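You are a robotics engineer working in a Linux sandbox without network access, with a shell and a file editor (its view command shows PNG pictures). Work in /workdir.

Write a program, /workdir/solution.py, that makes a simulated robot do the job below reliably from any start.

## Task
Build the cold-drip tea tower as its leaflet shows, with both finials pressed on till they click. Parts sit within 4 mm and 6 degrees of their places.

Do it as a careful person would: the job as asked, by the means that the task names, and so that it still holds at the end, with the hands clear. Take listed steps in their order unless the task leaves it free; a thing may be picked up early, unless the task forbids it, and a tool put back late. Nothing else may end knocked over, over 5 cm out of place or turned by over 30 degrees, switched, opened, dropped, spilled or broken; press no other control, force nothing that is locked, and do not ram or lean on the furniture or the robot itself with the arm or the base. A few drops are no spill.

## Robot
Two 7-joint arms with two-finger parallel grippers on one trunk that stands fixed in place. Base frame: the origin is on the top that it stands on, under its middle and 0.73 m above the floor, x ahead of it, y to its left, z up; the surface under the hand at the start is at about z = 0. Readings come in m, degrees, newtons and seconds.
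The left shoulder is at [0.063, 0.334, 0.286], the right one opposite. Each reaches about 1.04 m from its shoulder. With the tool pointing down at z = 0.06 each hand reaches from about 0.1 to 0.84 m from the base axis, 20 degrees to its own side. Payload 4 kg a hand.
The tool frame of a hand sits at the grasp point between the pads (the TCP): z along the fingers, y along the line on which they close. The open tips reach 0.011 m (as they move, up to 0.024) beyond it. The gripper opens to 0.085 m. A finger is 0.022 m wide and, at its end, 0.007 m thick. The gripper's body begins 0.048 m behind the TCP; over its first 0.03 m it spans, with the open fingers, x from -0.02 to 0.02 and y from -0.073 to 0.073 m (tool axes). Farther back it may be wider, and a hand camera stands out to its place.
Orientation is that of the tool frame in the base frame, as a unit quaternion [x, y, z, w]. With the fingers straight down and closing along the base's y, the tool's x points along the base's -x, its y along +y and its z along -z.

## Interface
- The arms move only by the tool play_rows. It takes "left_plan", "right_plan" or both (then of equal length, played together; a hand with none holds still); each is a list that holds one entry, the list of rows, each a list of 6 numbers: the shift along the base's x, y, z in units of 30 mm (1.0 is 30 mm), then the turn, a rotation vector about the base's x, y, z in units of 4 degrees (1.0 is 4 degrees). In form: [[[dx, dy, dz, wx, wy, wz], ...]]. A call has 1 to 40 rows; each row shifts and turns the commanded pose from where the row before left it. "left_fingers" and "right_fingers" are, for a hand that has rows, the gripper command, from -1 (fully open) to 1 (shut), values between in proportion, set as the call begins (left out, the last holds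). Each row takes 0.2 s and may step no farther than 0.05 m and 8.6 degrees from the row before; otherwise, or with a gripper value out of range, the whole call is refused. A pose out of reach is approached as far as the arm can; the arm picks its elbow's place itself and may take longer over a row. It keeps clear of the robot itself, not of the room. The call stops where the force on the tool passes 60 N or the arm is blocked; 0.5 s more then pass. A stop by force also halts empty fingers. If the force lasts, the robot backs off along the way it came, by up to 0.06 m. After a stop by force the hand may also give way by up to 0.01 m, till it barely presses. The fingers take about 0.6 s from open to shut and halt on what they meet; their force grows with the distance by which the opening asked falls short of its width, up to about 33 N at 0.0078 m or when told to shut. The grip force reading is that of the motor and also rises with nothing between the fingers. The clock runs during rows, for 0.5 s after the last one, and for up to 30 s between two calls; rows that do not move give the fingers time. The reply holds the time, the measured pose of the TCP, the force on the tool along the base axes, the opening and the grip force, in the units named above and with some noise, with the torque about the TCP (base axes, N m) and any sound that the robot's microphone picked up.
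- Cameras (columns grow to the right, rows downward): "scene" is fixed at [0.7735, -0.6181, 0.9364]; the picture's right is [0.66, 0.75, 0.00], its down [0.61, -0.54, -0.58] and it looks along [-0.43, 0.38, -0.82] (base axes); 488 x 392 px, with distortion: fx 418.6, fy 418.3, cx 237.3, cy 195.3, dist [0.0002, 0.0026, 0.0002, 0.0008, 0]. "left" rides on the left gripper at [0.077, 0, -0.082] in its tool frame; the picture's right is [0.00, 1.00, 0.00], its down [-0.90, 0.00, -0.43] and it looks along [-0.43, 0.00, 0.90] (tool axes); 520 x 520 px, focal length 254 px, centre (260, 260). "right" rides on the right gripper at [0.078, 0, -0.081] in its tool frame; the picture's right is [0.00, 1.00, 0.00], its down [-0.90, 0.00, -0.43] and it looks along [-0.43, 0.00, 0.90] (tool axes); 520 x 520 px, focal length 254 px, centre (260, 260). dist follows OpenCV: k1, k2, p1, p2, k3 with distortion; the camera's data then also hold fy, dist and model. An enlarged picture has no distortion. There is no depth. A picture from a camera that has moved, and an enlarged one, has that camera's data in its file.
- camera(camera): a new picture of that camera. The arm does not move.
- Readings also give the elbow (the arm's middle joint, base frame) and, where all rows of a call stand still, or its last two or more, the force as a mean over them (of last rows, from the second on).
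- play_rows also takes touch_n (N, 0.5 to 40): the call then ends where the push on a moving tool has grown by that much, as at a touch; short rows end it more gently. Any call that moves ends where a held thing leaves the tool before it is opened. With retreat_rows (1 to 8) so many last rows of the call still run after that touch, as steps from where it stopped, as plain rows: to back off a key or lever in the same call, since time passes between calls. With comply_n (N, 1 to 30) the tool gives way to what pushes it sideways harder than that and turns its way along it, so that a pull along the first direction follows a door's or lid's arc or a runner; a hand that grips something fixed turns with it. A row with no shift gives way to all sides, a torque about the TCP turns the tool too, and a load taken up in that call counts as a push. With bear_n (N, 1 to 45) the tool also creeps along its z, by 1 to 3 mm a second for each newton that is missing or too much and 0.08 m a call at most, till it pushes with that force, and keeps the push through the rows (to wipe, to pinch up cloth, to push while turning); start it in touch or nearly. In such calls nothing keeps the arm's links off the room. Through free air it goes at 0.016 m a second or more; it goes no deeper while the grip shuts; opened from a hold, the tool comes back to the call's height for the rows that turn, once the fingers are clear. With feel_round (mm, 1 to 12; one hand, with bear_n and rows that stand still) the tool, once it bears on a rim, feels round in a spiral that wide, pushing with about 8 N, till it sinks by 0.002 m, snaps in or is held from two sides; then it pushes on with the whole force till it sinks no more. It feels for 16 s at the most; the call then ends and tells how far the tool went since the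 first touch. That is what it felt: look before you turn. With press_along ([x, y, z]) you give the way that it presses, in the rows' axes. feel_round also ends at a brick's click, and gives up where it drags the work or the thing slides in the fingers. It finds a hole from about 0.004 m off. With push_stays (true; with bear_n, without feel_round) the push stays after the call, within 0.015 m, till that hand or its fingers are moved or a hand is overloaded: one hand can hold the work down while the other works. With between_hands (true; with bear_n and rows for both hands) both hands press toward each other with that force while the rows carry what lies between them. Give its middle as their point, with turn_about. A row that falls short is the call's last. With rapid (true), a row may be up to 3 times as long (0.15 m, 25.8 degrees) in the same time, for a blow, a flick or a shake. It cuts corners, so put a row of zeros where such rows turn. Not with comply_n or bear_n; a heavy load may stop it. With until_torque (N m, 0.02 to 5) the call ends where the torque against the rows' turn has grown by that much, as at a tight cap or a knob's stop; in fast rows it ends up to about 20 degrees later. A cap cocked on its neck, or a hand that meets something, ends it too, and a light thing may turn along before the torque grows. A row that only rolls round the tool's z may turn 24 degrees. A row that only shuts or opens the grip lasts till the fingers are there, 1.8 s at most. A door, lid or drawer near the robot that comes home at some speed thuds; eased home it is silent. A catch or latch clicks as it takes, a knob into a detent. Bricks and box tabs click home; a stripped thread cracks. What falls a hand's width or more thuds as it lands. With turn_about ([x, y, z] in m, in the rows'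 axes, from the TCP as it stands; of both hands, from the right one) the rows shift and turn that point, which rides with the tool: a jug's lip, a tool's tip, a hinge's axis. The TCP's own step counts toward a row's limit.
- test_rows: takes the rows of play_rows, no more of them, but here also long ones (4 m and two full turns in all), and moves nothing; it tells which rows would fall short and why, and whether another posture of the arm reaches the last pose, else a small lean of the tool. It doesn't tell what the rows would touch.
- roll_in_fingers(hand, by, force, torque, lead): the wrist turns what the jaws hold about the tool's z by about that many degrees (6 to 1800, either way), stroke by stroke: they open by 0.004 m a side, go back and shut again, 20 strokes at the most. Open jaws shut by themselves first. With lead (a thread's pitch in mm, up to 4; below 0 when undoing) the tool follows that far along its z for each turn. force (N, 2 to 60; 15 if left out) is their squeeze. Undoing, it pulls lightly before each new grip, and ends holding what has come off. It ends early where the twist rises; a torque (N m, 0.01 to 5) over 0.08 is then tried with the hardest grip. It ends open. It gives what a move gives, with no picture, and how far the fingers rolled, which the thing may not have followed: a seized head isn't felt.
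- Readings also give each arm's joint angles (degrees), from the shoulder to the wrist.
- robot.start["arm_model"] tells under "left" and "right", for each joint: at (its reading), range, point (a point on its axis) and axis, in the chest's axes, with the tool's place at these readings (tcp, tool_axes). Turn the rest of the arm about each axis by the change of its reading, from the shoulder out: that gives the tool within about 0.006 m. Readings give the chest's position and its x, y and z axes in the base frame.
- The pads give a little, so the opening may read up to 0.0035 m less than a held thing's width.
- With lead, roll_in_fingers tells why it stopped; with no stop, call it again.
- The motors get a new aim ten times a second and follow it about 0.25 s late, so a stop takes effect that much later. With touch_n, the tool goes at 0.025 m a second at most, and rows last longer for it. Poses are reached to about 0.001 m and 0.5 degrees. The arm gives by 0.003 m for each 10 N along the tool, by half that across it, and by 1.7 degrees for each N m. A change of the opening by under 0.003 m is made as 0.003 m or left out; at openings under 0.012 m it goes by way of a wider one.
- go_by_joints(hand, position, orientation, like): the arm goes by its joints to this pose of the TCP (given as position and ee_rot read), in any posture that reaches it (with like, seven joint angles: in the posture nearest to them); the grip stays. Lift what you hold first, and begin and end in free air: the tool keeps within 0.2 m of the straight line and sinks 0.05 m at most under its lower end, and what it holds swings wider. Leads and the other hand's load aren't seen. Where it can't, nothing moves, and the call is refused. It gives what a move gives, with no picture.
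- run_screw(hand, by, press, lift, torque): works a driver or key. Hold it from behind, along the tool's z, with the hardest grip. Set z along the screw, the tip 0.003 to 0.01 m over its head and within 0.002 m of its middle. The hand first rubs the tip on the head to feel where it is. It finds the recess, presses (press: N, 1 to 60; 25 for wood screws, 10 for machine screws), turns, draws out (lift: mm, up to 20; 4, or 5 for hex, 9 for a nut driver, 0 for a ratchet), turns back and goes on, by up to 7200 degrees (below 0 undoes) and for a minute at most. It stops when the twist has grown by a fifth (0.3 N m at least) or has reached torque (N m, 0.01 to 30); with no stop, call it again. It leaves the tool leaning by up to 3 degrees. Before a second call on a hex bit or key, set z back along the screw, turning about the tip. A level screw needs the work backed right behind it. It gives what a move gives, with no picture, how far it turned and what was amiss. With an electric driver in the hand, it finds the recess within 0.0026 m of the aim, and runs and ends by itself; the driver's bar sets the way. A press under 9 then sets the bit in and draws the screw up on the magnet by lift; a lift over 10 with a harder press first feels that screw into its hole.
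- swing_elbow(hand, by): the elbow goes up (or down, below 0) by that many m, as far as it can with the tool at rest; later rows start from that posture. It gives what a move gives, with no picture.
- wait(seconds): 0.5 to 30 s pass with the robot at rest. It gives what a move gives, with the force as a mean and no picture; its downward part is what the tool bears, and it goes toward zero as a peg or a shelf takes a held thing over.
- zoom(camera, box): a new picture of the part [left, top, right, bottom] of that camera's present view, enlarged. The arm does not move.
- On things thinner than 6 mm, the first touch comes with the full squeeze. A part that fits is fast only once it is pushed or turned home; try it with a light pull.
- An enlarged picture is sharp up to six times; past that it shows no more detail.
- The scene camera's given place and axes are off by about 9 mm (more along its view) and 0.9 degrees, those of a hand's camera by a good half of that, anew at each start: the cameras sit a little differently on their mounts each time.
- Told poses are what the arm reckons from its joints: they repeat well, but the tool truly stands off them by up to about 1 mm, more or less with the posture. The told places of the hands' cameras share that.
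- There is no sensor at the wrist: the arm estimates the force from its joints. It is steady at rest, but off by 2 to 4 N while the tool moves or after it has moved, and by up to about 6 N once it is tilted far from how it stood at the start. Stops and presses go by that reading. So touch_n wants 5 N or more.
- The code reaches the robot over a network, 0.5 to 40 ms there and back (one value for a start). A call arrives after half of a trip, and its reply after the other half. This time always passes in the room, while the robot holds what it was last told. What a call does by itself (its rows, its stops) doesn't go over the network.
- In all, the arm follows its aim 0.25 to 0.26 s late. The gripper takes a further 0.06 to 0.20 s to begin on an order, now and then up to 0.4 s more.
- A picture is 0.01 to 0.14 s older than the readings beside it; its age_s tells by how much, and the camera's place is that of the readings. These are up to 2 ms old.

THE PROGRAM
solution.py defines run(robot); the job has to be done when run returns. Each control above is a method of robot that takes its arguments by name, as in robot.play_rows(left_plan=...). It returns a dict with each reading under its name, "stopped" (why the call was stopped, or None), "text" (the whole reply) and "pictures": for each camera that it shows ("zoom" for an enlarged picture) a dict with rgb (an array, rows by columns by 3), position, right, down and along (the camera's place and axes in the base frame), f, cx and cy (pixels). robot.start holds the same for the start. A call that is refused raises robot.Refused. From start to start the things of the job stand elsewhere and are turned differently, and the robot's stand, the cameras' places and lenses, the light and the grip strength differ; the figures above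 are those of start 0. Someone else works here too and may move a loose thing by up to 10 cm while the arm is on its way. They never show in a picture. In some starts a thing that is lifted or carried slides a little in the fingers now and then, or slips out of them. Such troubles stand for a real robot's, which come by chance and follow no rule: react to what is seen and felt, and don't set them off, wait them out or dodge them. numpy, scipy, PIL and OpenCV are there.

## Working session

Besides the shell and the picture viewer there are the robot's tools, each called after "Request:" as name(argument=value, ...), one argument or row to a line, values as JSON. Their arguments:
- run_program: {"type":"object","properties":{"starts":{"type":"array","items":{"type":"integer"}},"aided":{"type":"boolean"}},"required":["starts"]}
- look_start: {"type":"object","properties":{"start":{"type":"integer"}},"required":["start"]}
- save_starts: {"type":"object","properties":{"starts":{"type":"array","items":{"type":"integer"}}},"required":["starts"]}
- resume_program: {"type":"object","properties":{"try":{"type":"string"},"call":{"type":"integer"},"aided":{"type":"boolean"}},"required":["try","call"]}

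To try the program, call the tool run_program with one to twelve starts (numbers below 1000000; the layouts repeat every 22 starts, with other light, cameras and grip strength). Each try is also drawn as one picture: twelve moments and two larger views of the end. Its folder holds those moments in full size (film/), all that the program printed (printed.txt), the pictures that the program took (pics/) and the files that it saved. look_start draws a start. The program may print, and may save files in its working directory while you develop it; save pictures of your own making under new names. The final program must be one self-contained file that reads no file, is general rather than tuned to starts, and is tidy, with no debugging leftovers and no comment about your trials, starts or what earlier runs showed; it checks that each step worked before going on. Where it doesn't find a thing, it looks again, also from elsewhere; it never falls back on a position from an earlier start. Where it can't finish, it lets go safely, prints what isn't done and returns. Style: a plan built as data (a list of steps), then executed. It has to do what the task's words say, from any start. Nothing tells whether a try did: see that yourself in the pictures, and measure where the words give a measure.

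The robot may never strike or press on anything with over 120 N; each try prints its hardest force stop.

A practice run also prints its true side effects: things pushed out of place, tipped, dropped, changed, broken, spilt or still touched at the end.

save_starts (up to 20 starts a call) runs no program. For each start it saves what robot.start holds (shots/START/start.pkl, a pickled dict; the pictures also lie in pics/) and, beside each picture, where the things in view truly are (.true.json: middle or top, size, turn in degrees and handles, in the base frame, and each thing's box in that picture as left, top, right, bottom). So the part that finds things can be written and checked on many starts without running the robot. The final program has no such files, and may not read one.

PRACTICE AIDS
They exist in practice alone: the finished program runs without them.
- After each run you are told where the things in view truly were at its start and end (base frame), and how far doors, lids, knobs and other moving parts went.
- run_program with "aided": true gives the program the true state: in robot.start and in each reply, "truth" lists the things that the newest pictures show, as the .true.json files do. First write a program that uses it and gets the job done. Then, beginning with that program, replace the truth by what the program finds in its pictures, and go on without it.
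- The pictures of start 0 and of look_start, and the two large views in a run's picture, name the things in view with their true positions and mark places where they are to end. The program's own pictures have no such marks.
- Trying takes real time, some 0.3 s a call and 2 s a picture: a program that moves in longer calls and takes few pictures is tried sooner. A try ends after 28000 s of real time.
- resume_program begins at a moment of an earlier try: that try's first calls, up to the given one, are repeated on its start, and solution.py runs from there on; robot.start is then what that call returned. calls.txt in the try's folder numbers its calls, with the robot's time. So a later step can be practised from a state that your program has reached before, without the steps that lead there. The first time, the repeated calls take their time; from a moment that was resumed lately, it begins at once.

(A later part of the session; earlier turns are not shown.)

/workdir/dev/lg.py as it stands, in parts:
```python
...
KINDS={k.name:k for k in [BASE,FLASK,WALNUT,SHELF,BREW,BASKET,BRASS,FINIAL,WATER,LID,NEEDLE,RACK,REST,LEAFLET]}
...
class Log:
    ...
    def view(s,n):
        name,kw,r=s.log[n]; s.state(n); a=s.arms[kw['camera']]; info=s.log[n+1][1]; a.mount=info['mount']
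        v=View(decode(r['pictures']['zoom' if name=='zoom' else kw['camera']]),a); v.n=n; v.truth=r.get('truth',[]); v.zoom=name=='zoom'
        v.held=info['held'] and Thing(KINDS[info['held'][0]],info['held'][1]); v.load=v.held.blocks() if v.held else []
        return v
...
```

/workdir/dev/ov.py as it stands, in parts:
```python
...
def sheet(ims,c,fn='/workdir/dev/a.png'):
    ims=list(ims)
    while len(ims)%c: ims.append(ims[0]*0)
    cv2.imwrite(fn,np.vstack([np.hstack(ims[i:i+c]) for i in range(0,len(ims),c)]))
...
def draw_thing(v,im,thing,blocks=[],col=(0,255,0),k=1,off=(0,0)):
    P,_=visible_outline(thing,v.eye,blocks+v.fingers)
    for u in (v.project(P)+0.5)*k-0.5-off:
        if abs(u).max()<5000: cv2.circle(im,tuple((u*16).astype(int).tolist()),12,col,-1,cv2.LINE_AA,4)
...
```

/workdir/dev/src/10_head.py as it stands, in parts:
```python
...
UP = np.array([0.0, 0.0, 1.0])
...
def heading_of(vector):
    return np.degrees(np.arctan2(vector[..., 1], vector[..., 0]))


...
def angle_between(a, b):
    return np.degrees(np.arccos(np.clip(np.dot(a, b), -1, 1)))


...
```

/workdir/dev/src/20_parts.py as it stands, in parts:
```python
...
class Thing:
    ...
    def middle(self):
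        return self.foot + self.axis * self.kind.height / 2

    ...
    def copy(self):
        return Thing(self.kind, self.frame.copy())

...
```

Request:
run_program(
  starts=[23,25,26,31,33,35],
  aided=true,
)

```text
start 23: the program ran to its end; ended at 751 s after 457 calls; force stops 0; side effects: none; picture: runs/021_start23/film.png
truly, at the start (base frame, m): tower base middle [0.326, 0.123, 0.02], turned -17.0 degrees; drip flask middle [0.255, -0.118, 0.04], turned 109.0 degrees; walnut column middle [0.662, 0.302, 0.067], turned -165.0 degrees; brass column middle [0.68, 0.235, 0.059], turned -165.0 degrees; tower shelf middle [0.612, 0.108, 0.021], turned -174.0 degrees; walnut column middle [0.59, 0.283, 0.067], turned -165.0 degrees; brass column middle [0.608, 0.215, 0.059], turned -165.0 degrees; tower shelf middle [0.621, 0.018, 0.021], turned -174.0 degrees; short brew glass middle [0.327, 0.309, 0.032], turned 164.0 degrees; leaf basket middle [0.14, -0.086, 0.024], turned 147.0 degrees; drip needle middle [0.536, 0.233, 0.071], turned -165.0 degrees; tower finial middle [0.379, -0.02, 0.011], turned 35.0 degrees; tower finial middle [0.177, 0.126, 0.011], turned -52.0 degrees; column rack middle [0.606, 0.251, 0.033], turned -165.0 degrees; leaflet middle [0.64, -0.142, 0.133], turned 179.0 degrees; shelf rest middle [0.616, 0.063, 0.008], turned -174.0 degrees
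truly, at the end (base frame, m): tower base middle [0.326, 0.123, 0.02], turned -17.0 degrees; drip flask middle [0.327, 0.123, 0.056], turned 136.0 degrees; walnut column middle [0.384, 0.105, 0.083], turned -152.0 degrees; brass column middle [0.27, 0.141, 0.18], turned -168.0 degrees; tower shelf middle [0.326, 0.123, 0.122], turned 163.0 degrees; walnut column middle [0.269, 0.141, 0.083], turned 118.0 degrees; brass column middle [0.384, 0.105, 0.18], turned -168.0 degrees; tower shelf middle [0.327, 0.124, 0.217], turned 163.0 degrees; short brew glass middle [0.327, 0.122, 0.145], turned 131.0 degrees; leaf basket middle [0.328, 0.122, 0.163], turned -170.0 degrees; tall water glass middle [0.327, 0.124, 0.252], turned -174.0 degrees; tank lid middle [0.327, 0.125, 0.299], turned 144.0 degrees; drip needle middle [0.327, 0.125, 0.277], turned 177.0 degrees; tower finial middle [0.384, 0.105, 0.236], turned -155.0 degrees; tower finial middle [0.27, 0.141, 0.236], turned 24.0 degrees; leaflet middle [0.64, -0.142, 0.133], turned 179.0 degrees
The tower is built.
t 751.0 real 889

start 25: the program ran to its end; ended at 865 s after 500 calls; force stops 0; side effects: none; picture: runs/021_start25/film.png
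truly, at the start (base frame, m): tower base middle [0.309, -0.321, 0.02], turned -135.0 degrees; drip flask middle [0.201, 0.05, 0.04], turned -69.0 degrees; walnut column middle [0.658, -0.264, 0.067], turned 144.0 degrees; brass column middle [0.617, -0.321, 0.059], turned 144.0 degrees; tower shelf middle [0.447, -0.474, 0.021], turned 137.0 degrees; walnut column middle [0.598, -0.22, 0.067], turned 144.0 degrees; brass column middle [0.556, -0.277, 0.059], turned 144.0 degrees; tower shelf middle [0.386, -0.54, 0.021], turned 137.0 degrees; short brew glass middle [0.148, -0.224, 0.032], turned -114.0 degrees; leaf basket middle [0.326, -0.071, 0.024], turned 25.0 degrees; tall water glass middle [0.017, -0.157, 0.044], turned -158.0 degrees; tank lid middle [0.249, -0.14, 0.009], turned 25.0 degrees; drip needle middle [0.524, -0.21, 0.071], turned 144.0 degrees; tower finial middle [0.35, -0.165, 0.011], turned -26.0 degrees; tower finial middle [0.227, -0.054, 0.011], turned 92.0 degrees; shelf rest middle [0.417, -0.507, 0.008], turned 137.0 degrees
truly, at the end (base frame, m): tower base middle [0.309, -0.321, 0.02], turned -135.0 degrees; drip flask middle [0.309, -0.322, 0.056], turned -100.0 degrees; walnut column middle [0.352, -0.279, 0.083], turned 175.0 degrees; brass column middle [0.352, -0.278, 0.18], turned -163.0 degrees; tower shelf middle [0.309, -0.321, 0.217], turned -135.0 degrees; walnut column middle [0.266, -0.363, 0.083], turned 69.0 degrees; tower shelf middle [0.309, -0.321, 0.122], turned -136.0 degrees; short brew glass middle [0.308, -0.321, 0.145], turned -80.0 degrees; leaf basket middle [0.309, -0.321, 0.163], turned -20.0 degrees; tall water glass middle [0.308, -0.321, 0.252], turned -103.0 degrees; tank lid middle [0.309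, -0.32, 0.299], turned -20.0 degrees; drip needle middle [0.309, -0.32, 0.277], turned 129.0 degrees; tower finial middle [0.265, -0.364, 0.236], turned -16.0 degrees; tower finial middle [0.352, -0.278, 0.236], turned 31.0 degrees; shelf rest middle [0.417, -0.507, 0.008], turned 137.0 degrees; leaflet middle [0.146, -0.621, 0.133], turned 135.0 degrees
panel 3: seat the shelf: the shelf is not where it was
panel 6: seat the finial (second): the finial is not where it was
The tower is built.
t 865.0 real 1002

start 26: the program ran to its end; ended at 737 s after 464 calls; force stops 0; side effects: none; picture: runs/021_start26/film.png
truly, at the start (base frame, m): tower base middle [0.301, -0.134, 0.02], turned -116.0 degrees; drip flask middle [0.149, 0.077, 0.04], turned 0.0 degrees; walnut column middle [0.651, -0.218, 0.067], turned 130.0 degrees; brass column middle [0.597, -0.263, 0.059], turned 130.0 degrees; tower shelf middle [0.47, -0.271, 0.021], turned 122.0 degrees; walnut column middle [0.602, -0.16, 0.067], turned 130.0 degrees; brass column middle [0.549, -0.206, 0.059], turned 130.0 degrees; tower shelf middle [0.394, -0.319, 0.021], turned 122.0 degrees; short brew glass middle [0.184, 0.246, 0.032], turned 38.0 degrees; leaf basket middle [0.286, 0.071, 0.024], turned 75.0 degrees; tall water glass middle [0.114, -0.118, 0.044], turned -144.0 degrees; tank lid middle [0.403, 0.038, 0.009], turned -46.0 degrees; drip needle middle [0.533, -0.133, 0.071], turned 130.0 degrees; tower finial middle [0.51, -0.052, 0.011], turned 60.0 degrees; tower finial middle [0.166, 0.169, 0.011], turned 84.0 degrees; leaflet middle [0.317, -0.553, 0.133], turned 126.0 degrees
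truly, at the end (base frame, m): tower base middle [0.301, -0.134, 0.02], turned -116.0 degrees; drip flask middle [0.302, -0.134, 0.056], turned -41.0 degrees; walnut column middle [0.327, -0.081, 0.083], turned 179.0 degrees; brass column middle [0.275, -0.188, 0.18], turned -161.0 degrees; tower shelf middle [0.301, -0.134, 0.122], turned -116.0 degrees; walnut column middle [0.275, -0.188, 0.083], turned -144.0 degrees; brass column middle [0.327, -0.081, 0.18], turned 130.0 degrees; tower shelf middle [0.301, -0.135, 0.217], turned -116.0 degrees; short brew glass middle [0.302, -0.133, 0.145], turned 101.0 degrees; leaf basket middle [0.302, -0.133, 0.163], turned 49.0 degrees; tall water glass middle [0.302, -0.136, 0.252], turned -143.0 degrees; tank lid middle [0.301, -0.136, 0.299], turned -57.0 degrees; drip needle middle [0.301, -0.136, 0.277], turned 120.0 degrees; tower finial middle [0.327, -0.081, 0.236], turned 113.0 degrees; tower finial middle [0.275, -0.188, 0.236], turned -9.0 degrees; leaflet middle [0.317, -0.553, 0.133], turned 126.0 degrees
The tower is built.
t 736.9 real 900

start 31: the program ran to its end; ended at 827 s after 557 calls; force stops 0; side effects: none; picture: runs/021_start31/film.png
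truly, at the start (base frame, m): tower base middle [0.304, -0.201, 0.02], turned 44.0 degrees; drip flask middle [0.428, 0.011, 0.04], turned -28.0 degrees; walnut column middle [0.669, -0.291, 0.067], turned 114.0 degrees; brass column middle [0.605, -0.32, 0.059], turned 114.0 degrees; tower shelf middle [0.455, -0.374, 0.021], turned 143.0 degrees; walnut column middle [0.638, -0.223, 0.067], turned 114.0 degrees; brass column middle [0.574, -0.251, 0.059], turned 114.0 degrees; tower shelf middle [0.4, -0.445, 0.021], turned 143.0 degrees; short brew glass middle [0.147, 0.155, 0.032], turned 14.0 degrees; leaf basket middle [0.252, 0.025, 0.024], turned -39.0 degrees; tall water glass middle [0.056, -0.206, 0.044], turned -2.0 degrees; tank lid middle [0.141, -0.133, 0.009], turned -133.0 degrees; drip needle middle [0.58, -0.178, 0.071], turned 114.0 degrees; tower finial middle [0.508, -0.126, 0.011], turned -23.0 degrees; tower finial middle [0.219, 0.112, 0.011], turned -175.0 degrees; leaflet middle [0.258, -0.573, 0.133], turned 138.0 degrees
truly, at the end (base frame, m): tower base middle [0.304, -0.201, 0.02], turned 44.0 degrees; drip flask middle [0.304, -0.202, 0.056], turned -75.0 degrees; walnut column middle [0.348, -0.159, 0.083], turned 158.0 degrees; brass column middle [0.262, -0.242, 0.18], turned 158.0 degrees; tower shelf middle [0.305, -0.2, 0.217], turned -136.0 degrees; walnut column middle [0.261, -0.242, 0.083], turned -157.0 degrees; brass column middle [0.348, -0.159, 0.18], turned 113.0 degrees; tower shelf middle [0.305, -0.2, 0.122], turned -136.0 degrees; short brew glass middle [0.306, -0.201, 0.145], turned -11.0 degrees; leaf basket middle [0.305, -0.201, 0.163], turned -40.0 degrees; tall water glass middle [0.056, -0.206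, 0.044], turned -2.0 degrees; tank lid middle [0.141, -0.133, 0.009], turned -133.0 degrees; drip needle middle [0.58, -0.178, 0.071], turned 114.0 degrees; tower finial middle [0.349, -0.159, 0.247], turned 44.0 degrees; tower finial middle [0.262, -0.242, 0.236], turned -48.0 degrees; leaflet middle [0.258, -0.573, 0.133], turned 138.0 degrees
panel 4: seat the brew glass: the brew glass is not where it was
panel 6: press the finial (second): the finial did not click
panel 6: press the finial (second): the finial did not click
panel 6: press the finial (second): the finial did not click
panel 6: press the finial (second): the finial did not click
panel 6: press the finial (second): the finial did not click
panel 6: press the finial (second): the finial did not click
panel 6: press the finial (second): the finial did not click
panel 6: press the finial (second): the finial did not click
panel 6: press the finial (second): the finial did not click
panel 6: press the finial (second): the finial did not click
Not done: panel 6: press the finial (second); panel 7: seat the water glass; panel 8: seat the lid; panel 8: seat the drip needle
t 827.0 real 1122

start 33: the program ran to its end; ended at 715 s after 436 calls; force stops 0; side effects: none; picture: runs/021_start33/film.png
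truly, at the start (base frame, m): tower base middle [0.39, -0.21, 0.02], turned -126.0 degrees; drip flask middle [0.183, -0.254, 0.04], turned 135.0 degrees; walnut column middle [0.673, -0.333, 0.067], turned 123.0 degrees; brass column middle [0.615, -0.372, 0.059], turned 123.0 degrees; tower shelf middle [0.481, -0.401, 0.021], turned 143.0 degrees; walnut column middle [0.632, -0.27, 0.067], turned 123.0 degrees; brass column middle [0.574, -0.309, 0.059], turned 123.0 degrees; tower shelf middle [0.427, -0.473, 0.021], turned 143.0 degrees; short brew glass middle [0.267, -0.148, 0.032], turned -87.0 degrees; leaf basket middle [0.175, 0.039, 0.024], turned -119.0 degrees; tall water glass middle [0.102, -0.177, 0.044], turned -177.0 degrees; tank lid middle [0.247, -0.342, 0.009], turned -84.0 degrees; drip needle middle [0.567, -0.235, 0.071], turned 123.0 degrees; tower finial middle [0.418, -0.038, 0.011], turned 38.0 degrees; tower finial middle [0.236, -0.072, 0.011], turned -86.0 degrees; shelf rest middle [0.454, -0.437, 0.008], turned 143.0 degrees
truly, at the end (base frame, m): tower base middle [0.39, -0.21, 0.02], turned -126.0 degrees; drip flask middle [0.39, -0.211, 0.056], turned 24.0 degrees; walnut column middle [0.426, -0.162, 0.083], turned 177.0 degrees; brass column middle [0.355, -0.259, 0.18], turned -168.0 degrees; tower shelf middle [0.39, -0.211, 0.122], turned -126.0 degrees; walnut column middle [0.355, -0.259, 0.083], turned -168.0 degrees; brass column middle [0.426, -0.162, 0.18], turned -138.0 degrees; tower shelf middle [0.391, -0.211, 0.217], turned -125.0 degrees; short brew glass middle [0.39, -0.211, 0.145], turned -78.0 degrees; leaf basket middle [0.391, -0.212, 0.163], turned -169.0 degrees; tall water glass middle [0.391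, -0.212, 0.252], turned -153.0 degrees; tank lid middle [0.391, -0.213, 0.299], turned -60.0 degrees; drip needle middle [0.391, -0.212, 0.277], turned 132.0 degrees; tower finial middle [0.426, -0.162, 0.236], turned 12.0 degrees; tower finial middle [0.355, -0.259, 0.236], turned -83.0 degrees; leaflet middle [0.23, -0.62, 0.133], turned 136.0 degrees
The tower is built.
t 715.2 real 833

start 35: the program ran to its end; ended at 1392 s after 711 calls; force stops 0; side effects: none; picture: runs/021_start35/film.png
truly, at the start (base frame, m): tower base middle [0.38, 0.069, 0.02], turned 6.0 degrees; drip flask middle [0.318, 0.255, 0.04], turned 170.0 degrees; walnut column middle [0.618, 0.29, 0.067], turned 172.0 degrees; brass column middle [0.608, 0.221, 0.059], turned 172.0 degrees; tower shelf middle [0.587, 0.082, 0.021], turned -171.0 degrees; walnut column middle [0.544, 0.301, 0.067], turned 172.0 degrees; brass column middle [0.534, 0.232, 0.059], turned 172.0 degrees; tower shelf middle [0.602, -0.007, 0.021], turned -171.0 degrees; short brew glass middle [-0.069, 0.118, 0.032], turned -124.0 degrees; leaf basket middle [0.213, 0.116, 0.024], turned 175.0 degrees; tall water glass middle [0.231, -0.102, 0.044], turned -77.0 degrees; tank lid middle [0.142, 0.199, 0.009], turned 157.0 degrees; drip needle middle [0.475, 0.276, 0.071], turned 172.0 degrees; tower finial middle [0.152, 0.323, 0.011], turned -164.0 degrees; tower finial middle [0.388, 0.319, 0.011], turned 97.0 degrees; leaflet middle [0.59, -0.191, 0.133], turned -179.0 degrees
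truly, at the end (base frame, m): tower base middle [0.38, 0.069, 0.02], turned 6.0 degrees; drip flask middle [0.382, 0.07, 0.056], turned 161.0 degrees; walnut column middle [0.44, 0.075, 0.083], turned 132.0 degrees; brass column middle [0.44, 0.075, 0.18], turned -167.0 degrees; tower shelf middle [0.38, 0.069, 0.217], turned -175.0 degrees; walnut column middle [0.321, 0.063, 0.083], turned 147.0 degrees; brass column middle [0.32, 0.064, 0.18], turned -167.0 degrees; tower shelf middle [0.381, 0.07, 0.122], turned -174.0 degrees; short brew glass middle [0.382, 0.07, 0.145], turned -163.0 degrees; leaf basket middle [0.383, 0.07, 0.163], turned -179.0 degrees; tall water glass middle [0.231, -0.102, 0.044], turned -77.0 degrees; tank lid middle [0.142, 0.199, 0.009], turned 157.0 degrees; drip needle middle [0.474, 0.276, 0.071], turned 172.0 degrees; tower finial middle [0.432, 0.061, 0.236], turned 121.0 degrees; tower finial middle [0.32, 0.064, 0.236], turned -174.0 degrees; leaflet middle [0.59, -0.191, 0.133], turned -179.0 degrees
panel 6: seat the finial (second): no clear path for the right hand
panel 6: seat the finial (second): the finial cannot be seated as it was held
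panel 6: seat the finial (second): the finial was not picked up
panel 6: seat the finial (second): no clear path for the right hand
panel 6: seat the finial (second): the finial was not picked up
panel 6: seat the finial (second): the finial cannot be seated as it was held
panel 6: press the finial (second): the finial did not click
panel 6: press the finial (second): the finial is not where it was
panel 6: seat the finial (second): no finial was found
panel 6: seat the finial (second): no finial was found
panel 6: seat the finial (second): no finial was found
Not done: panel 6: seat the finial (second); panel 6: press the finial (second); panel 7: seat the water glass; panel 8: seat the lid; panel 8: seat the drip needle
t 1392.3 real 1575
```

```bash
cd /workdir/dev; python held.py '021_*' 2>&1 | cut -c1-420
```

```text
===== 021_start23
101 flask: | l base(0.3 0.2 -0.2) -0.5° h1 q0.63 err(-0.9 0.4 16.1) slip16 tl0 S8@68 insp q0.69 0.6
150 walnut 1: | l base(0.3 0.2 -0.9) -0.3° h3 q0.85 err(-1.6 -0.1 12.1) slip14 tl0 S8@112 insp q0.92 0.8
206 walnut 2: | l base(1.0 0.2 -1.2) -0.4° h3 q0.87 err(-5.6 1.4 11.1) slip14 tl1 S8@129 S14@112 insp q0.92 0.8
268 shelf: | l base(0.3 -0.1 -1.9) -0.4° h1 q0.70 err(0.1 0.1 10.8) slip12 tl0 S8@133 insp q0.82 0.3
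370 leaf basket: | l base(1.0 -0.7 -1.6) -0.4° h3 q0.82 err(-3.4 1.3 9.8) slip12 tl1 S8@197 insp q0.72 1.4
473 brass 2: | l base(0.4 -0.5 -2.9) -0.8° h3 q0.86 err(-4.2 0.6 10.9) slip13 tl0 S8@208 insp q0.89 0.7
522 shelf: | l base(0.5 -0.2 -1.6) -0.5° h3 q0.77 err(-3.0 -0.1 12.8) slip14 tl0 S8@228 insp q0.84 0.0
570 finial 1: | l base(0.5 -0.2 -1.6) -0.5° S8@30 | l base(-0.1 0.6 -3.4) -0.2° h2 q0.75 err(0.4 0.4 16.8) slip16 tl0 S8@252 insp q0.72 0.6
672 finial 2: | r base(0.5 -0.1 0.0) -0.6° S8@28 | l base(1.2 -0.0 -2.0) -0.5° h0 q0.73 err(0.4 -0.2 15.4) slip15 tl1 S8@251 insp q0.72 0.1
825 water glass: | r base(1.3 -1.0 1.0) -0.6° h3 q0.73 err(0.5 -1.9 13.2) slip14 tl1 insp q0.62 1.9
874 lid: | r base(1.7 -0.4 -0.5) -0.6° h3 q0.79 err(0.1 -0.4 15.0) slip15 tl2 insp q0.70 0.9
===== 021_start25
255 shelf: !!the shelf is not where it was
287 shelf: | r base(0.5 0.1 -0.3) -0.4° h1 q0.77 err(0.3 -0.4 14.1) slip15 tl0 S8@136 insp q0.85 0.5
535 shelf: | r base(1.0 0.5 0.2) -0.2° h3 q0.78 err(-0.6 0.2 6.4) slip14 tl0 S8@238 insp q0.75 0.3
583 finial 1: | l base(1.0 0.5 0.2) -0.2° S8@30 | r base(0.3 1.0 -0.3) -0.2° h1 q0.86 err(0.4 0.2 15.3) slip15 tl0 S8@252 insp q0.81 0.4
705 finial 2: | l base(0.6 0.7 0.0) -0.3° S8@36 !!the finial is not where it was
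812 finial 2: | l base(0.6 0.7 0.0) -0.3° S8@30 | r base(0.5 0.3 -0.3) -0.3° h2 q0.79 err(0.2 -0.0 17.1) slip17 tl0 S8@252 insp q0.78 0.1
933 water glass: | l base(-0.4 -0.0 -1.4) -0.5° h1 q0.70 err(-0.6 0.5 9.7) slip13 tl0 insp q0.87 0.2
1029 drip needle: | r base(0.7 0.1 -0.6) -0.3° h1 q0.63 err(0.3 -1.4 16.0) slip16 tl1 S8@337 insp q0.81 1.8
===== 021_start26
96 flask: | r base(-0.3 -0.7 -0.6) 0.1° h1 q0.66 err(0.3 -2.6 13.9) slip15 tl0 S8@67 insp q0.74 0.4
205 walnut 2: | r base(-0.8 -1.3 -1.2) 0.1° h1 q0.80 err(-0.2 -0.3 12.1) slip13 tl0 S8@113 insp q0.90 0.5
254 shelf: | r base(-0.6 -1.2 -0.3) -0.0° h3 q0.78 err(-0.4 -2.3 12.9) slip14 tl0 S8@135 insp q0.77 0.2
307 brew glass: | r base(-0.8 -1.3 -1.2) 0.1° h3 q0.66 err(-1.4 -2.4 12.2) slip14 tl0 S8@170 insp q0.77 0.6
356 leaf basket: | r base(-0.7 -1.0 -1.5) 0.1° h3 q0.81 err(-2.5 -2.6 10.9) slip14 tl1 S8@196 insp q0.77 1.0
403 brass 1: | r base(-0.4 -0.8 -1.2) -0.0° h1 q0.62 err(-0.9 0.4 10.6) slip21 tl0 S8@223 insp q0.87 0.1
458 brass 2: | r base(-0.7 -0.8 0.3) 0.2° h1 q0.85 err(-0.5 1.2 14.0) slip15 tl0 S8@208 insp q0.89 0.7
508 shelf: | r base(-1.2 -1.3 -0.4) -0.0° h3 q0.77 err(-1.5 -3.2 12.2) slip14 tl0 S8@231 insp q0.74 0.2
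556 finial 1: | r base(-1.2 -1.3 -0.4) -0.0° S8@26 S8@29 | r base(-1.3 -0.8 -0.9) 0.0° h0 q0.80 err(2.4 0.8 15.0) slip15 tl0 S8@254 insp q0.79 0.3
717 finial 2: | r base(-0.4 -1.2 0.0) 0.2° S8@28 S8@32 | l base(-0.8 -0.9 -0.7) 0.4° h0 q0.75 err(-0.4 -0.0 14.9) slip15 tl0 S8@251 insp q0.78 0.3
891 water glass: | l base(-1.0 -0.6 -0.8) 0.3° h3 q0.68 err(-1.1 1.3 12.6) slip14 tl0 insp q0.65 1.0
938 lid: | l base(-1.0 -0.8 -1.3) 0.4° h3 q0.79 err(-0.3 0.7 11.8) slip13 tl3 S8@317 insp q0.77 0.7
===== 021_start31
254 shelf: | r base(0.0 -0.1 -0.8) -0.0° h1 q0.75 err(0.5 -0.6 12.8) slip13 tl0 S8@135 insp q0.87 0.4
302 brew glass: !!brew glass is not where it was
379 leaf basket: | l base(0.8 0.8 -1.5) 0.1° h3 q0.78 err(-1.5 4.7 11.5) slip14 tl1 S8@197 insp q0.74 1.1
530 shelf: | r base(0.4 0.1 -0.6) -0.1° h3 q0.76 err(-0.8 -1.7 13.3) slip14 tl1 S8@231 insp q0.75 0.4
578 finial 1: | r base(0.4 0.1 -0.6) -0.1° S8@29 | r base(0.6 0.4 -0.5) -0.1° h0 q0.84 err(0.4 1.0 14.6) slip15 tl0 S8@253 insp q0.81 1.2
691 finial 2: | r base(0.5 0.6 0.0) -0.1° S8@29 S8@28 | r base(0.8 -0.1 -0.7) 0.0° h0 q0.53 err(-1.0 1.7 15.4) slip15 tl180 S8@260 S14@260 | r base(0.2 -0.4 -0.7) 0.0° h0 q0.53 err(-1.2 0.7 13.8) slip14 tl179 S8@260 insp q0.56 3.7 insp q0.71 0.4
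901 press the finial 2: insp q0.55 4.2 insp q0.70 0.3 S18@285 S26@285 S34@285 !!the finial did not click
929 press the finial 2: insp q0.55 3.6 insp q0.71 0.5 S18@285 S26@285 S34@285 !!the finial did not click
957 press the finial 2: insp q0.58 4.0 insp q0.71 0.3 S18@285 S26@285 S34@285 !!the finial did not click
985 press the finial 2: insp q0.57 4.7 insp q0.71 0.2 S18@285 S26@285 S34@285 !!the finial did not click
1013 press the finial 2: insp q0.54 4.5 insp q0.70 0.3 S18@285 S26@285 S34@285 !!the finial did not click
1041 press the finial 2: insp q0.53 4.7 insp q0.70 0.3 S18@285 S26@285 S34@285 !!the finial did not click
1069 press the finial 2: insp q0.55 4.6 insp q0.70 0.4 S18@285 S26@285 S34@285 !!the finial did not click
1097 press the finial 2: insp q0.56 4.0 insp q0.71 0.1 S18@285 S26@285 S34@285 !!the finial did not click
1125 press the finial 2: insp q0.55 4.2 insp q0.70 0.2 S18@285 S26@285 S34@285 !!the finial did not click
1153 press the finial 2: insp q0.53 4.2 insp q0.71 0.2 S18@285 S26@285 S34@285 !!the finial did not click
===== 021_start33
102 flask: | l base(-0.5 -0.3 -1.6) -0.2° h3 q0.70 err(-0.4 1.7 12.8) slip14 tl0 S8@69 insp q0.74 1.0
153 walnut 1: | r base(0.8 -0.3 0.1) -0.1° h1 q0.82 err(-0.2 -0.3 14.8) slip14 tl0 S8@112 insp q0.93 0.2
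309 brew glass: | l base(-0.5 -0.0 -2.1) -0.0° h3 q0.75 err(-1.2 2.3 11.9) slip14 tl1 S8@167 insp q0.85 0.8
360 leaf basket: | r base(0.5 -0.3 -0.1) -0.0° h3 q0.82 err(-1.8 -0.5 13.0) slip14 tl1 insp q0.79 1.4
457 brass 2: | r base(0.4 -0.3 0.4) -0.0° h1 q0.87 err(-0.8 -0.4 15.8) slip15 tl0 S8@208 insp q0.91 0.5
554 finial 1: | r base(0.0 -0.0 -0.5) 0.4° S8@28 | r base(0.5 0.5 -0.1) 0.4° h0 q0.77 err(-0.8 1.4 14.4) slip14 tl0 S8@251 insp q0.72 0.6
670 finial 2: | l base(0.3 0.3 0.0) 0.4° S8@26 | r base(0.5 -0.7 0.4) 0.1° h0 q0.72 err(0.6 -1.0 14.9) slip15 tl1 S8@252 insp q0.77 0.4
835 lid: | l base(0.2 -0.5 -1.6) -0.1° h1 q0.83 err(0.5 0.5 10.9) slip13 tl0 insp q0.83 1.0
===== 021_start35
101 flask: | r base(1.3 0.6 0.1) -0.2° h3 q0.71 err(-0.1 -0.7 15.0) slip15 tl1 S8@68 insp q0.73 1.3
259 shelf: | r base(1.1 0.2 -1.0) -0.2° h3 q0.78 err(-0.2 0.1 13.4) slip15 tl0 S8@133 insp q0.83 0.6
309 brew glass: | r base(1.3 0.0 -0.6) -0.2° h3 q0.68 err(-1.9 -0.6 13.2) slip14 tl0 S8@169 insp q0.78 1.0
356 leaf basket: | r base(2.2 0.2 -0.5) -0.3° h3 q0.78 err(-2.8 -2.1 10.2) slip12 tl2 S8@197 insp q0.70 1.0
405 brass 1: | l base(0.8 0.3 -1.0) -0.3° h1 q0.81 err(1.0 -0.7 15.0) slip15 tl0 S8@207 insp q0.92 0.2
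510 shelf: | r base(2.1 -0.0 -1.2) -0.3° h3 q0.79 err(-0.4 1.0 9.9) slip14 tl0 S8@231 insp q0.83 0.2
560 finial 1: | r base(2.1 -0.0 -1.2) -0.3° S8@27 | r base(2.4 0.3 -0.4) -0.2° h1 q0.77 err(2.0 -0.2 15.6) slip15 tl0 S8@252 insp q0.80 0.6
730 finial 2: !! clear path for the right hand
762 finial 2: | r base(2.9 0.6 0.0) -0.3° S8@28 !!annot be seated as it was held
775 finial 2: | l base(2.9 0.6 0.0) -0.3° S8@28 S8@40 !!the finial was not picked up
937 finial 2: !! clear path for the right hand
987 finial 2: | r base(2.9 0.6 0.0) -0.3° !!the finial was not picked up
1166 finial 2: | r base(2.9 0.6 0.0) -0.3° S8@30 | r base(1.9 0.5 1.0) -0.1° h2 q0.62 err(0.0 -1.0 21.5) slip18 tl179 S8@262 S14@262 | r base(1.9 0.5 1.0) -0.1° h0 q0.74 err(124.6 17.5 19.1) slip127 tl0 !!annot be seated as it was held
1295 finial 2: | r base(1.4 0.3 0.7) -0.2° h3 q0.60 err(7.3 7.9 17.8) slip18 tl175 S8@251 insp q0.42 2.9
1353 press the finial 2: insp q0.43 1.6 S18@274 S26@274 S34@274 !!the finial did not click
1372 press the finial 2: insp q0.40 7.7 insp q0.41 5.5 insp q0.38 5.3 !!the finial is not where it was
1475 finial 2: !!no finial was found
1543 finial 2: !!no finial was found
1610 finial 2: !!no finial was found
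```

```bash
cd /workdir/dev; python lg.py 021_start31 691 900 2>&1 | cut -c1-200
```

```text
691 ## seat panel 6: seat the finial (second)
692 ## shift 
693 ## pick 
694 play r 20 {'fingers': 0.06} t524 [ 513.6 -128.8  159.3  133.4   15.2] o39.9 f [-0. -1. -1.] q3 -19  
695 zoom right [210, 139, 296, 225]
697    fit sight finial 1 q 0.45 [1.3 1.6 0. ] [ 6.7 -0.  -0.5]
698    fit sight finial 1 q 0.44 [0.4 0.9 0. ] [-0.6  0.   0.1]
699    fit sight finial 1 q 0.41 [-9.   7.4  0. ] [26.4 -0.  -2.1]
700    fit sight finial 1 q 0.27 [-4.8 -8.2  0. ] [13.4  0.  -1.1]
701    fit sight finial 1 q 0.30 [-3.7 -5.5  0. ] [16.4 -0.  -1.3]
702    fit sight finial 1 q 0.25 [ -7.9 -10.5   0. ] [16.4  0.  -1.3]
703    fit sight finial 1 q 0.40 [-5.5 -8.7  0. ] [ 9.4  0.  -0.7]
704    fit sight finial 1 q 0.37 [0.1 0.  0. ] [ 1.5  0.  -0.1]
705    fit sight finial 1 q 0.44 [-3.1  2.   0. ] [0. 0. 0.]
706 camera right 
708    fit check_neighbours drip needle 1 q 0.48 [-1.5  0.7  0. ] [0. 0. 0.]
709 play r 17 {'touch_n': 8} t529 [ 514.1 -128.6   77.2  127.    15.1] o39.9 f [-0. -0. -1.] q3 -15  
710 zoom right [209, 196, 295, 282]
712    fit sight finial 1 q 0.48 [-0.2 -0.4  0. ] [-1.3  0.   0.1]
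713 play r 1  t530 [ 513.9 -128.9   76.9  128.1   14.7] o39.9 f [-0.  0.  1.] q3 -15  
714 play r 10 {'touch_n': 8} t532 [ 513.5 -128.6   28.1  128.1   15.4] o39.9 f [-1. -0. -0.] q3 -12  
715 zoom right [206, 259, 294, 347]
717    fit sight finial 1 q 0.51 [-0.2 -0.7  0. ] [-3.5 -0.   0.3]
718 play r 1  t533 [ 513.2 -128.9   28.8  131.8   15.4] o39.9 f [ 0. -1.  0.] q3 -12  
719 play r 1 {'fingers': 1.0} t534 [ 513.2 -128.9   28.8  131.7   15.4] o18.9 f [ 0. -1. -0.] q3 -12  
720 play r 6  t536 [ 513.5 -128.1   78.9  131.7   15.4] o18.9 f [-0. -1. -1.] q3 -16  
721 ## put_down 
722 play r 19  t540 [480.5 -43.1  77.5  60.4  14.9] o18.9 f [-0. -1. -1.] q3 -6  
723 ## lower 
724 play r 18 {'touch_n': 8} t544 [480.8 -42.9  28.6  60.   14.7] o18.9 f [-1. -0.  2.] q3 -6 stopped in row 18 (right hand): the force on the t 
725 ## let_go 
726 play r 1 {'fingers': 0.06} t546 [480.8 -42.9  28.5  60.   14.7] o40.7 f [-1.  0.  1.] q3 -6  
727 play r 4  t547 [480.6 -43.   68.3  60.   14.7] o40.7 f [ 0.  1. -1.] q3 -6  
728 ## shift 
729 ## pick 
730 play r 24  t557 [ 385.3 -525.9  430.3  -30.9    0.1] o40.7 f [ 0.  0. -1.] q3 20  
731 play l 23 {'fingers': 0.06} t562 [478.3 -53.1 158.5 259.8  38.3] o39.9 f [ 2. -1.  2.] q3 -3  
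732 zoom left [205, 83, 291, 169]
734    fit sight finial 1 q 0.60 [ 7.5 -3.9  0. ] [12.5 -0.  -1. ]
735    fit sight finial 1 q 0.49 [5.5 0.8 0. ] [ 6.5 -0.  -0.5]
736    fit sight finial 1 q 0.44 [ 8.5 -0.2  0. ] [-18.6  -0.    1.5]
737    fit sight finial 1 q 0.46 [9.8 5.9 0. ] [-1.8 -0.   0.1]
738    fit sight finial 1 q 0.48 [3.5 0.2 0. ] [ 4.8 -0.  -0.4]
739    fit sight finial 1 q 0.45 [ 3.8 10.5  0. ] [-15.3   0.    1.2]
740    fit sight finial 1 q 0.54 [-4.5 -0.8  0. ] [19.9  0.  -1.6]
741    fit sight finial 1 q 0.50 [-0.8  3.   0. ] [ 1.3  0.  -0.1]
742    fit sight finial 1 q 0.53 [7.3 4.3 0. ] [0. 0. 0.]
743 ## shift 
744 ## pick 
745 play l 10 {'fingers': 0.06} t570 [481.7 -51.5 159.9 247.2  22.1] o39.9 f [ 1. -2.  2.] q3 -10  
746 zoom left [205, 130, 291, 216]
748    fit sight finial 1 q 0.64 [2.1 0.3 0. ] [ 8.9  0.  -0.7]
749    fit sight finial 1 q 0.50 [-1.9  1.1  0. ] [-4.8  0.   0.4]
750    fit sight finial 1 q 0.44 [3.2 7.2 0. ] [17.5 -0.  -1.4]
751    fit sight finial 1 q 0.38 [ 3.9 -9.4  0. ] [-16.5   0.    1.3]
752    fit sight finial 1 q 0.45 [-4.9  3.7  0. ] [13.  0. -1.]
753    fit sight finial 1 q 0.44 [-0.1 10.8  0. ] [-19.8   0.    1.6]
754    fit sight finial 1 q 0.47 [2.9 0.3 0. ] [ 4.9  0.  -0.4]
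755    fit sight finial 1 q 0.47 [6.1 3.2 0. ] [18.9  0.  -1.5]
756    fit sight finial 1 q 0.58 [-2.2 -0.9  0. ] [0. 0. 0.]
757 camera left 
759 play l 17 {'touch_n': 8} t575 [480.  -49.9  77.6 237.9  22.1] o39.9 f [ 3. -1.  3.] q3 -11  
760 zoom left [201, 201, 287, 287]
762    fit sight finial 1 q 0.62 [0.4 0.1 0. ] [ 3.   0.  -0.2]
763 play l 1  t576 [478.8 -49.5  78.1 235.2  22.1] o39.9 f [ 3. -2.  3.] q3 -11  
764 play l 10 {'touch_n': 8} t578 [479.2 -49.6  27.9 235.2  22.1] o39.9 f [ 2. -1.  2.] q3 -10  
765 zoom left [198, 274, 284, 360]
767    fit sight finial 1 q 0.60 [0.2 0.  0. ] [ 0.9 -0.  -0.1]
768 play l 1  t579 [479.3 -49.2  28.5 234.4  21.8] o39.9 f [ 1. -1.  1.] q3 -10  
769 play l 1 {'fingers': 1.0} t580 [479.3 -49.1  28.2 234.4  21.8] o21.6 f [ 2. -0.  1.] q3 -10  
770 play l 6  t582 [479.  -49.1  78.4 234.4  21.8] o21.6 f [ 2. -1. -1.] q3 -11  
771 ## put_down 
772 play l 13  t585 [493.3 -29.2  84.4 240.3 -63.5] o21.6 f [ 1. -2. -0.] q3 -55  
773 ## lower 
774 play l 22 {'touch_n': 8} t590 [493.  -29.3  28.5 239.7 -63.6] o21.6 f [ 1. -2.  2.] q3 -54 stopped in row 22 (left hand): the force on the to 
775 ## let_go 
776 play l 1 {'fingers': 0.06} t591 [493.  -29.3  28.4 239.7 -63.6] o40.3 f [ 1. -2.  1.] q3 -54  
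777 play l 6  t592 [493.4 -29.2  78.1 239.6 -63.4] o40.3 f [ 0. -2.  0.] q3 -55  
778 ## pick 
779 play l 26  t599 [416.7 461.  430.2  20.1   0.2] o40.3 f [ 2. -2.  1.] q3 -24  
780 play r 22 {'fingers': 0.06} t604 [484.1 -43.1 159.9  29.4  -0.1] o40.7 f [-1.  1. -1.] q3 -6  
781 zoom right [214, 186, 300, 272]
783    fit sight finial 1 q 0.35 [-1.4 -3.8  0. ] [10.1  0.  -0.8]
784    fit sight finial 1 q 0.32 [6.2 3.3 0. ] [14.9  0.  -1.2]
785    fit sight finial 1 q 0.40 [2.3 2.5 0. ] [ 1.1 -0.  -0.1]
786    fit sight finial 1 q 0.41 [8.  5.8 0. ] [12.2 -0.  -1. ]
787    fit sight finial 1 q 0.43 [6.  1.7 0. ] [-13.9  -0.    1.1]
788    fit sight finial 1 q 0.45 [1.2 3.8 0. ] [-0.7  0.   0.1]
789    fit sight finial 1 q 0.38 [-2.   8.4  0. ] [-24.3  -0.    1.9]
790    fit sight finial 1 q 0.40 [-5.1 -3.9  0. ] [ 8.4  0.  -0.7]
791    fit sight finial 1 q 0.53 [3.  3.9 0. ] [0. 0. 0.]
792 ## pick 
793 play r 2 {'fingers': 0.06} t605 [487.7 -40.  159.   29.4  -0.1] o40.7 f [-1.  0. -0.] q3 -6  
794 zoom right [214, 186, 300, 272]
796    fit sight finial 1 q 0.43 [-0.5 -0.5  0. ] [ 3.3 -0.  -0.3]
797    fit sight finial 1 q 0.29 [ -0.3 -11.1   0. ] [-16.6   0.    1.3]
798    fit sight finial 1 q 0.45 [-1.8 -0.3  0. ] [ 0.3  0.  -0. ]
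799    fit sight finial 1 q 0.39 [-4.4 -3.2  0. ] [10.3 -0.  -0.8]
800    fit sight finial 1 q 0.41 [-7.8 -0.1  0. ] [-16.2   0.    1.3]
801    fit sight finial 1 q 0.34 [-7.  -7.1  0. ] [-2.4 -0.   0.2]
802    fit sight finial 1 q 0.35 [ 1.8 -9.2  0. ] [19.2 -0.  -1.5]
803    fit sight finial 1 q 0.41 [-1.2 -2.9  0. ] [-1.  -0.   0.1]
804    fit sight finial 1 q 0.57 [0.5 0.1 0. ] [0. 0. 0.]
805 camera right 
807 play r 15 {'touch_n': 8} t609 [488.2 -39.9  87.5  30.    0.3] o40.7 f [-1. -0.  1.] q3 -5  
808 zoom right [212, 219, 298, 305]
810    fit sight finial 1 q 0.48 [-4.  -2.9  0. ] [0. 0. 0.]
811 play r 1  t610 [483.7 -43.2  87.4  30.    0.2] o40.7 f [-0.  1.  1.] q3 -5  
812 play r 12 {'touch_n': 8} t613 [483.7 -42.9  27.5  30.    0.3] o40.7 f [-2. -0.  1.] q3 -5  
813 zoom right [212, 276, 298, 362]
815    fit sight finial 1 q 0.56 [1.1 1.  0. ] [0. 0. 0.]
816 play r 1  t614 [484.4 -41.9  27.7  30.    0.3] o40.7 f [-2. -1.  1.] q3 -5  
817 play r 1 {'fingers': 1.0} t615 [484.3 -41.9  27.7  30.    0.3] o21.6 f [-2. -1.  1.] q3 -5  
818 play r 7  t616 [484.8 -42.   87.7  30.    0.3] o21.6 f [-2. -0. -1.] q3 -6  
819 ## line_up 
820 play r 12  t620 [ 329.3 -129.1  312.9   29.    -0. ] o21.6 f [-0. -0. -2.] q3 -8  
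821 zoom right [167, 147, 428, 408]
823    fit sight_tower base 11 q 0.76 [ 0.4 -0.3  0. ] [0.  0.  0.1]
824 play r 3  t621 [ 363.8 -189.7  302.5   29.    -0.1] o21.6 f [-0.  0. -1.] q3 -3  
825 zoom right [92, 151, 356, 415]
827    fit sight_tower base 11 q 0.75 [-0.1 -0.2 -0.7] [0. 0. 0.]
828 play r 3  t623 [ 346.3 -159.   287.2   29.     0.2] o21.6 f [-1. -1.  0.] q3 -6  
829 zoom right [125, 151, 405, 431]
831    fit sight_tower base 11 q 0.77 [-0.  -0.1 -0. ] [ 0.  0. -0.]
832 zoom right [198, 243, 313, 358]
834    fit fit_held finial 1 q 0.53 [-0.4  0.7 -0. ] [0. 0. 0.]
835    fit fit_held finial 1 q 0.46 [-1.2  2.2 17.6] [0. 0. 0.]
836    fit fit_held finial 1 q 0.51 [-1.4  2.6 -1.1] [0. 0. 0.]
837    fit fit_held finial 1 q 0.61 [5.7 3.1 4.7] [ 0.3 -0.5  0. ]
838    fit line_up brass column 1 q 0.76 [-0.1 -0.   0. ] [0. 0. 0.]
839 play r 1  t624 [ 347.4 -161.   271.7   29.     0.3] o21.6 f [-3. -0. -2.] q3 -6  
840 ## lower 
841 play r 9 {'touch_n': 8} t626 [ 347.1 -160.3  260.5   29.     0.1] o21.6 f [-2.  1. -1.] q3 -6 stopped in row 7 (right hand): the force on the to 
842 zoom right [197, 262, 311, 376]
844    fit fit_held finial 1 q 0.55 [-0.  0. -0.] [-0. -0. -0.]
845    fit fit_held finial 1 q 0.58 [-0.9  1.6 -1.4] [-0. -0. -0.]
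846    fit fit_held finial 1 q 0.52 [-0.2  0.4  5.4] [-0. -0. -0.]
847    fit fit_held finial 1 q 0.61 [ -9.3  -4.5 -10.7] [-2.9  5.  -0. ]
848 ## lower 
849 play r 6 {'touch_n': 14} t628 [ 347.8 -160.1  260.5   29.     0.2] o21.6 f [-1.  1.  0.] q3 -6 stopped in row 4 (right hand): the force on the to 
850 zoom right [197, 262, 311, 376]
852    fit fit_held finial 1 q 0.55 [ 0.1 -0.1 -0. ] [-0. -0.  0.]
853    fit fit_held finial 1 q 0.54 [-1.3  2.3 -0.6] [-0. -0.  0.]
854    fit fit_held finial 1 q 0.57 [-0.9  1.7 -1.2] [-0. -0.  0.]
855    fit fit_held finial 1 q 0.60 [-8.8 -4.1 -9.2] [-3.6  6.2 -0. ]
856 play r 4  t629 [ 346.6 -160.1  291.5   29.     0.2] o21.6 f [-0.  0. -1.] q3 -6  
857 ## line_up 
858 play r 3  t630 [ 329.7 -129.6  312.2   29.     0.5] o21.6 f [-1. -1. -1.] q3 -9  
859 zoom right [167, 144, 429, 406]
861    fit sight_tower base 11 q 0.76 [-0.8 -0.1  0. ] [ 0.   0.  -0.1]
862 play r 3  t632 [ 363.3 -191.5  301.3   29.     0.6] o21.6 f [-1.  0. -1.] q3 -4  
863 zoom right [89, 148, 355, 414]
865    fit sight_tower base 11 q 0.69 [ 0.1 -0.2 -0.8] [0.  0.  0.2]
866 play r 3  t633 [ 346.2 -160.1  286.8   29.1    0.6] o21.6 f [-2. -0. -1.] q3 -7  
867 zoom right [124, 149, 405, 430]
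869    fit sight_tower base 11 q 0.73 [ 0.1 -0.   0. ] [ 0.  0. -0.]
870 zoom right [196, 243, 311, 358]
872    fit fit_held finial 1 q 0.53 [-0.1  0.1 -0. ] [-0. -0.  0.]
873    fit fit_held finial 1 q 0.51 [-1.2  2.2 -1.4] [-0. -0.  0.]
874    fit fit_held finial 1 q 0.51 [-1.1  1.9 -1.3] [-0. -0.  0.]
875    fit fit_held finial 1 q 0.57 [-5.6 -2.4 -1.6] [-6.1 10.5 -0. ]
876    fit line_up brass column 1 q 0.77 [0.4 0.3 0. ] [ 0.  0. -0.]
877 play r 1  t635 [ 346.8 -160.7  272.3   29.1   -0. ] o21.6 f [-1.  0.  0.] q3 -6  
878 ## lower 
879 play r 9 {'touch_n': 8} t637 [ 347.2 -160.   260.4   29.1   -0. ] o21.6 f [-0. -0.  1.] q3 -7 stopped in row 7 (right hand): the force on the to 
880 zoom right [197, 262, 311, 376]
882    fit fit_held finial 1 q 0.53 [-0.3  0.5  0. ] [-0.  0. -0.]
883    fit fit_held finial 1 q 0.55 [-0.9  1.7 -1.5] [-0.  0. -0.]
884    fit fit_held finial 1 q 0.52 [-0.3  0.4  5.9] [-0.  0. -0.]
885    fit fit_held finial 1 q 0.63 [-7.8 -4.6 -9.3] [-3.2  5.5 -0. ]
886 ## let_go 
887 play r 1 {'fingers': 0.06} t638 [ 347.  -161.   260.5   29.1   -0. ] o39.9 f [ 0. -0. -0.] q3 -7  
888 play r 6  t640 [ 346.4 -161.1  310.1   29.1    0.1] o39.9 f [-1.  1. -1.] q3 -7  
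889 zoom right [210, 218, 296, 304]
891    fit inspect finial 1 q 0.56 [-2.9 -2.4  0. ] [0. 0. 0.]
892 play r 8 {'fingers': -1.0} t642 [ 290.6 -139.3  375.   -19.2    0.2] o85.3 f [-1.  1.  0.] q3 -10  
893 camera right 
895 zoom right [214, 75, 415, 276]
897    fit sight_tower base 12 q 0.72 [0.4 0.5 0. ] [ 0.   0.  -0.1]
898 zoom right [214, 117, 300, 203]
```

```bash
cd /workdir/dev; cat > t19.py <<'EOF'
from lg import *
L=Log(sys.argv[1]); ims=[]
for n in map(int,sys.argv[2:]):
    v=L.view(n); im=np.clip(v.rgb[:,:,::-1]*1.2,0,255).astype('u1').copy()
    fits=[]
    for m,kw,r in L.log[n+2:]:
        if m!='fit': break
        fits.append(kw)
    tt=[t for t in v.truth if 'finial' in t['name']]
    print(n,[(t['centre'],t['yaw'],t['tilt']) for t in tt])
    if fits:
        b=max(fits,key=lambda k:k['q']); th=Thing(KINDS[b['kinds'][0]],b['after'][0]); draw_thing(v,im,th); print('   fit',th.middle.round(1),round(heading_of(th.axis)),round(angle_between(th.axis,UP)))
    cv2.putText(im,str(n),(5,20),0,0.7,(255,255,255),2); ims.append(cv2.resize(im,(400,400),interpolation=cv2.INTER_AREA))
sheet(ims,4)
EOF
python t19.py 021_start31 695 710 715 732 746 760 765 781 794 808 813 832
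```

```text
695 [([0.508, -0.126, 0.011], -23.0, 85), ([0.261, -0.242, 0.236], -48.0, 0)]
   fit [ 511.6 -127.8   10.6] -33 85
710 [([0.508, -0.126, 0.011], -23.0, 85), ([0.261, -0.242, 0.236], -48.0, 0)]
   fit [ 511.5 -127.9   10.6] -32 85
715 [([0.508, -0.126, 0.011], -23.0, 85), ([0.261, -0.242, 0.236], -48.0, 0)]
   fit [ 511.8 -127.9   10.6] -28 85
732 [([0.487, -0.039, 0.011], -51.0, 84), ([0.261, -0.242, 0.236], -48.0, 0)]
   fit [484.9 -43.4  10.6] -113 86
746 [([0.487, -0.039, 0.011], -51.0, 84), ([0.261, -0.242, 0.236], -48.0, 0)]
   fit [485.1 -42.1  10.6] -122 85
760 [([0.487, -0.039, 0.011], -51.0, 84), ([0.261, -0.242, 0.236], -48.0, 0)]
   fit [484.9 -41.6  10.6] -125 85
765 [([0.487, -0.039, 0.011], -51.0, 84), ([0.261, -0.242, 0.236], -48.0, 0)]
   fit [484.9 -41.5  10.6] -126 85
781 [([0.486, -0.041, 0.014], 45.0, 180), ([0.261, -0.242, 0.236], -48.0, 0)]
   fit [487.7 -39.9  14. ] 0 0
794 [([0.486, -0.041, 0.014], 45.0, 180), ([0.261, -0.242, 0.236], -48.0, 0)]
   fit [488.2 -39.9  14. ] 0 0
808 [([0.486, -0.041, 0.014], 45.0, 180), ([0.261, -0.242, 0.236], -48.0, 0)]
   fit [484.2 -42.7  14. ] 0 0
813 [([0.486, -0.041, 0.014], 45.0, 180), ([0.261, -0.242, 0.236], -48.0, 0)]
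   fit [485.3 -41.7  14. ] 0 0
832 [([0.348, -0.159, 0.274], 43.0, 180), ([0.261, -0.242, 0.236], -48.0, 0)]
   fit [ 347.3 -159.3  179.3] 0 0
```

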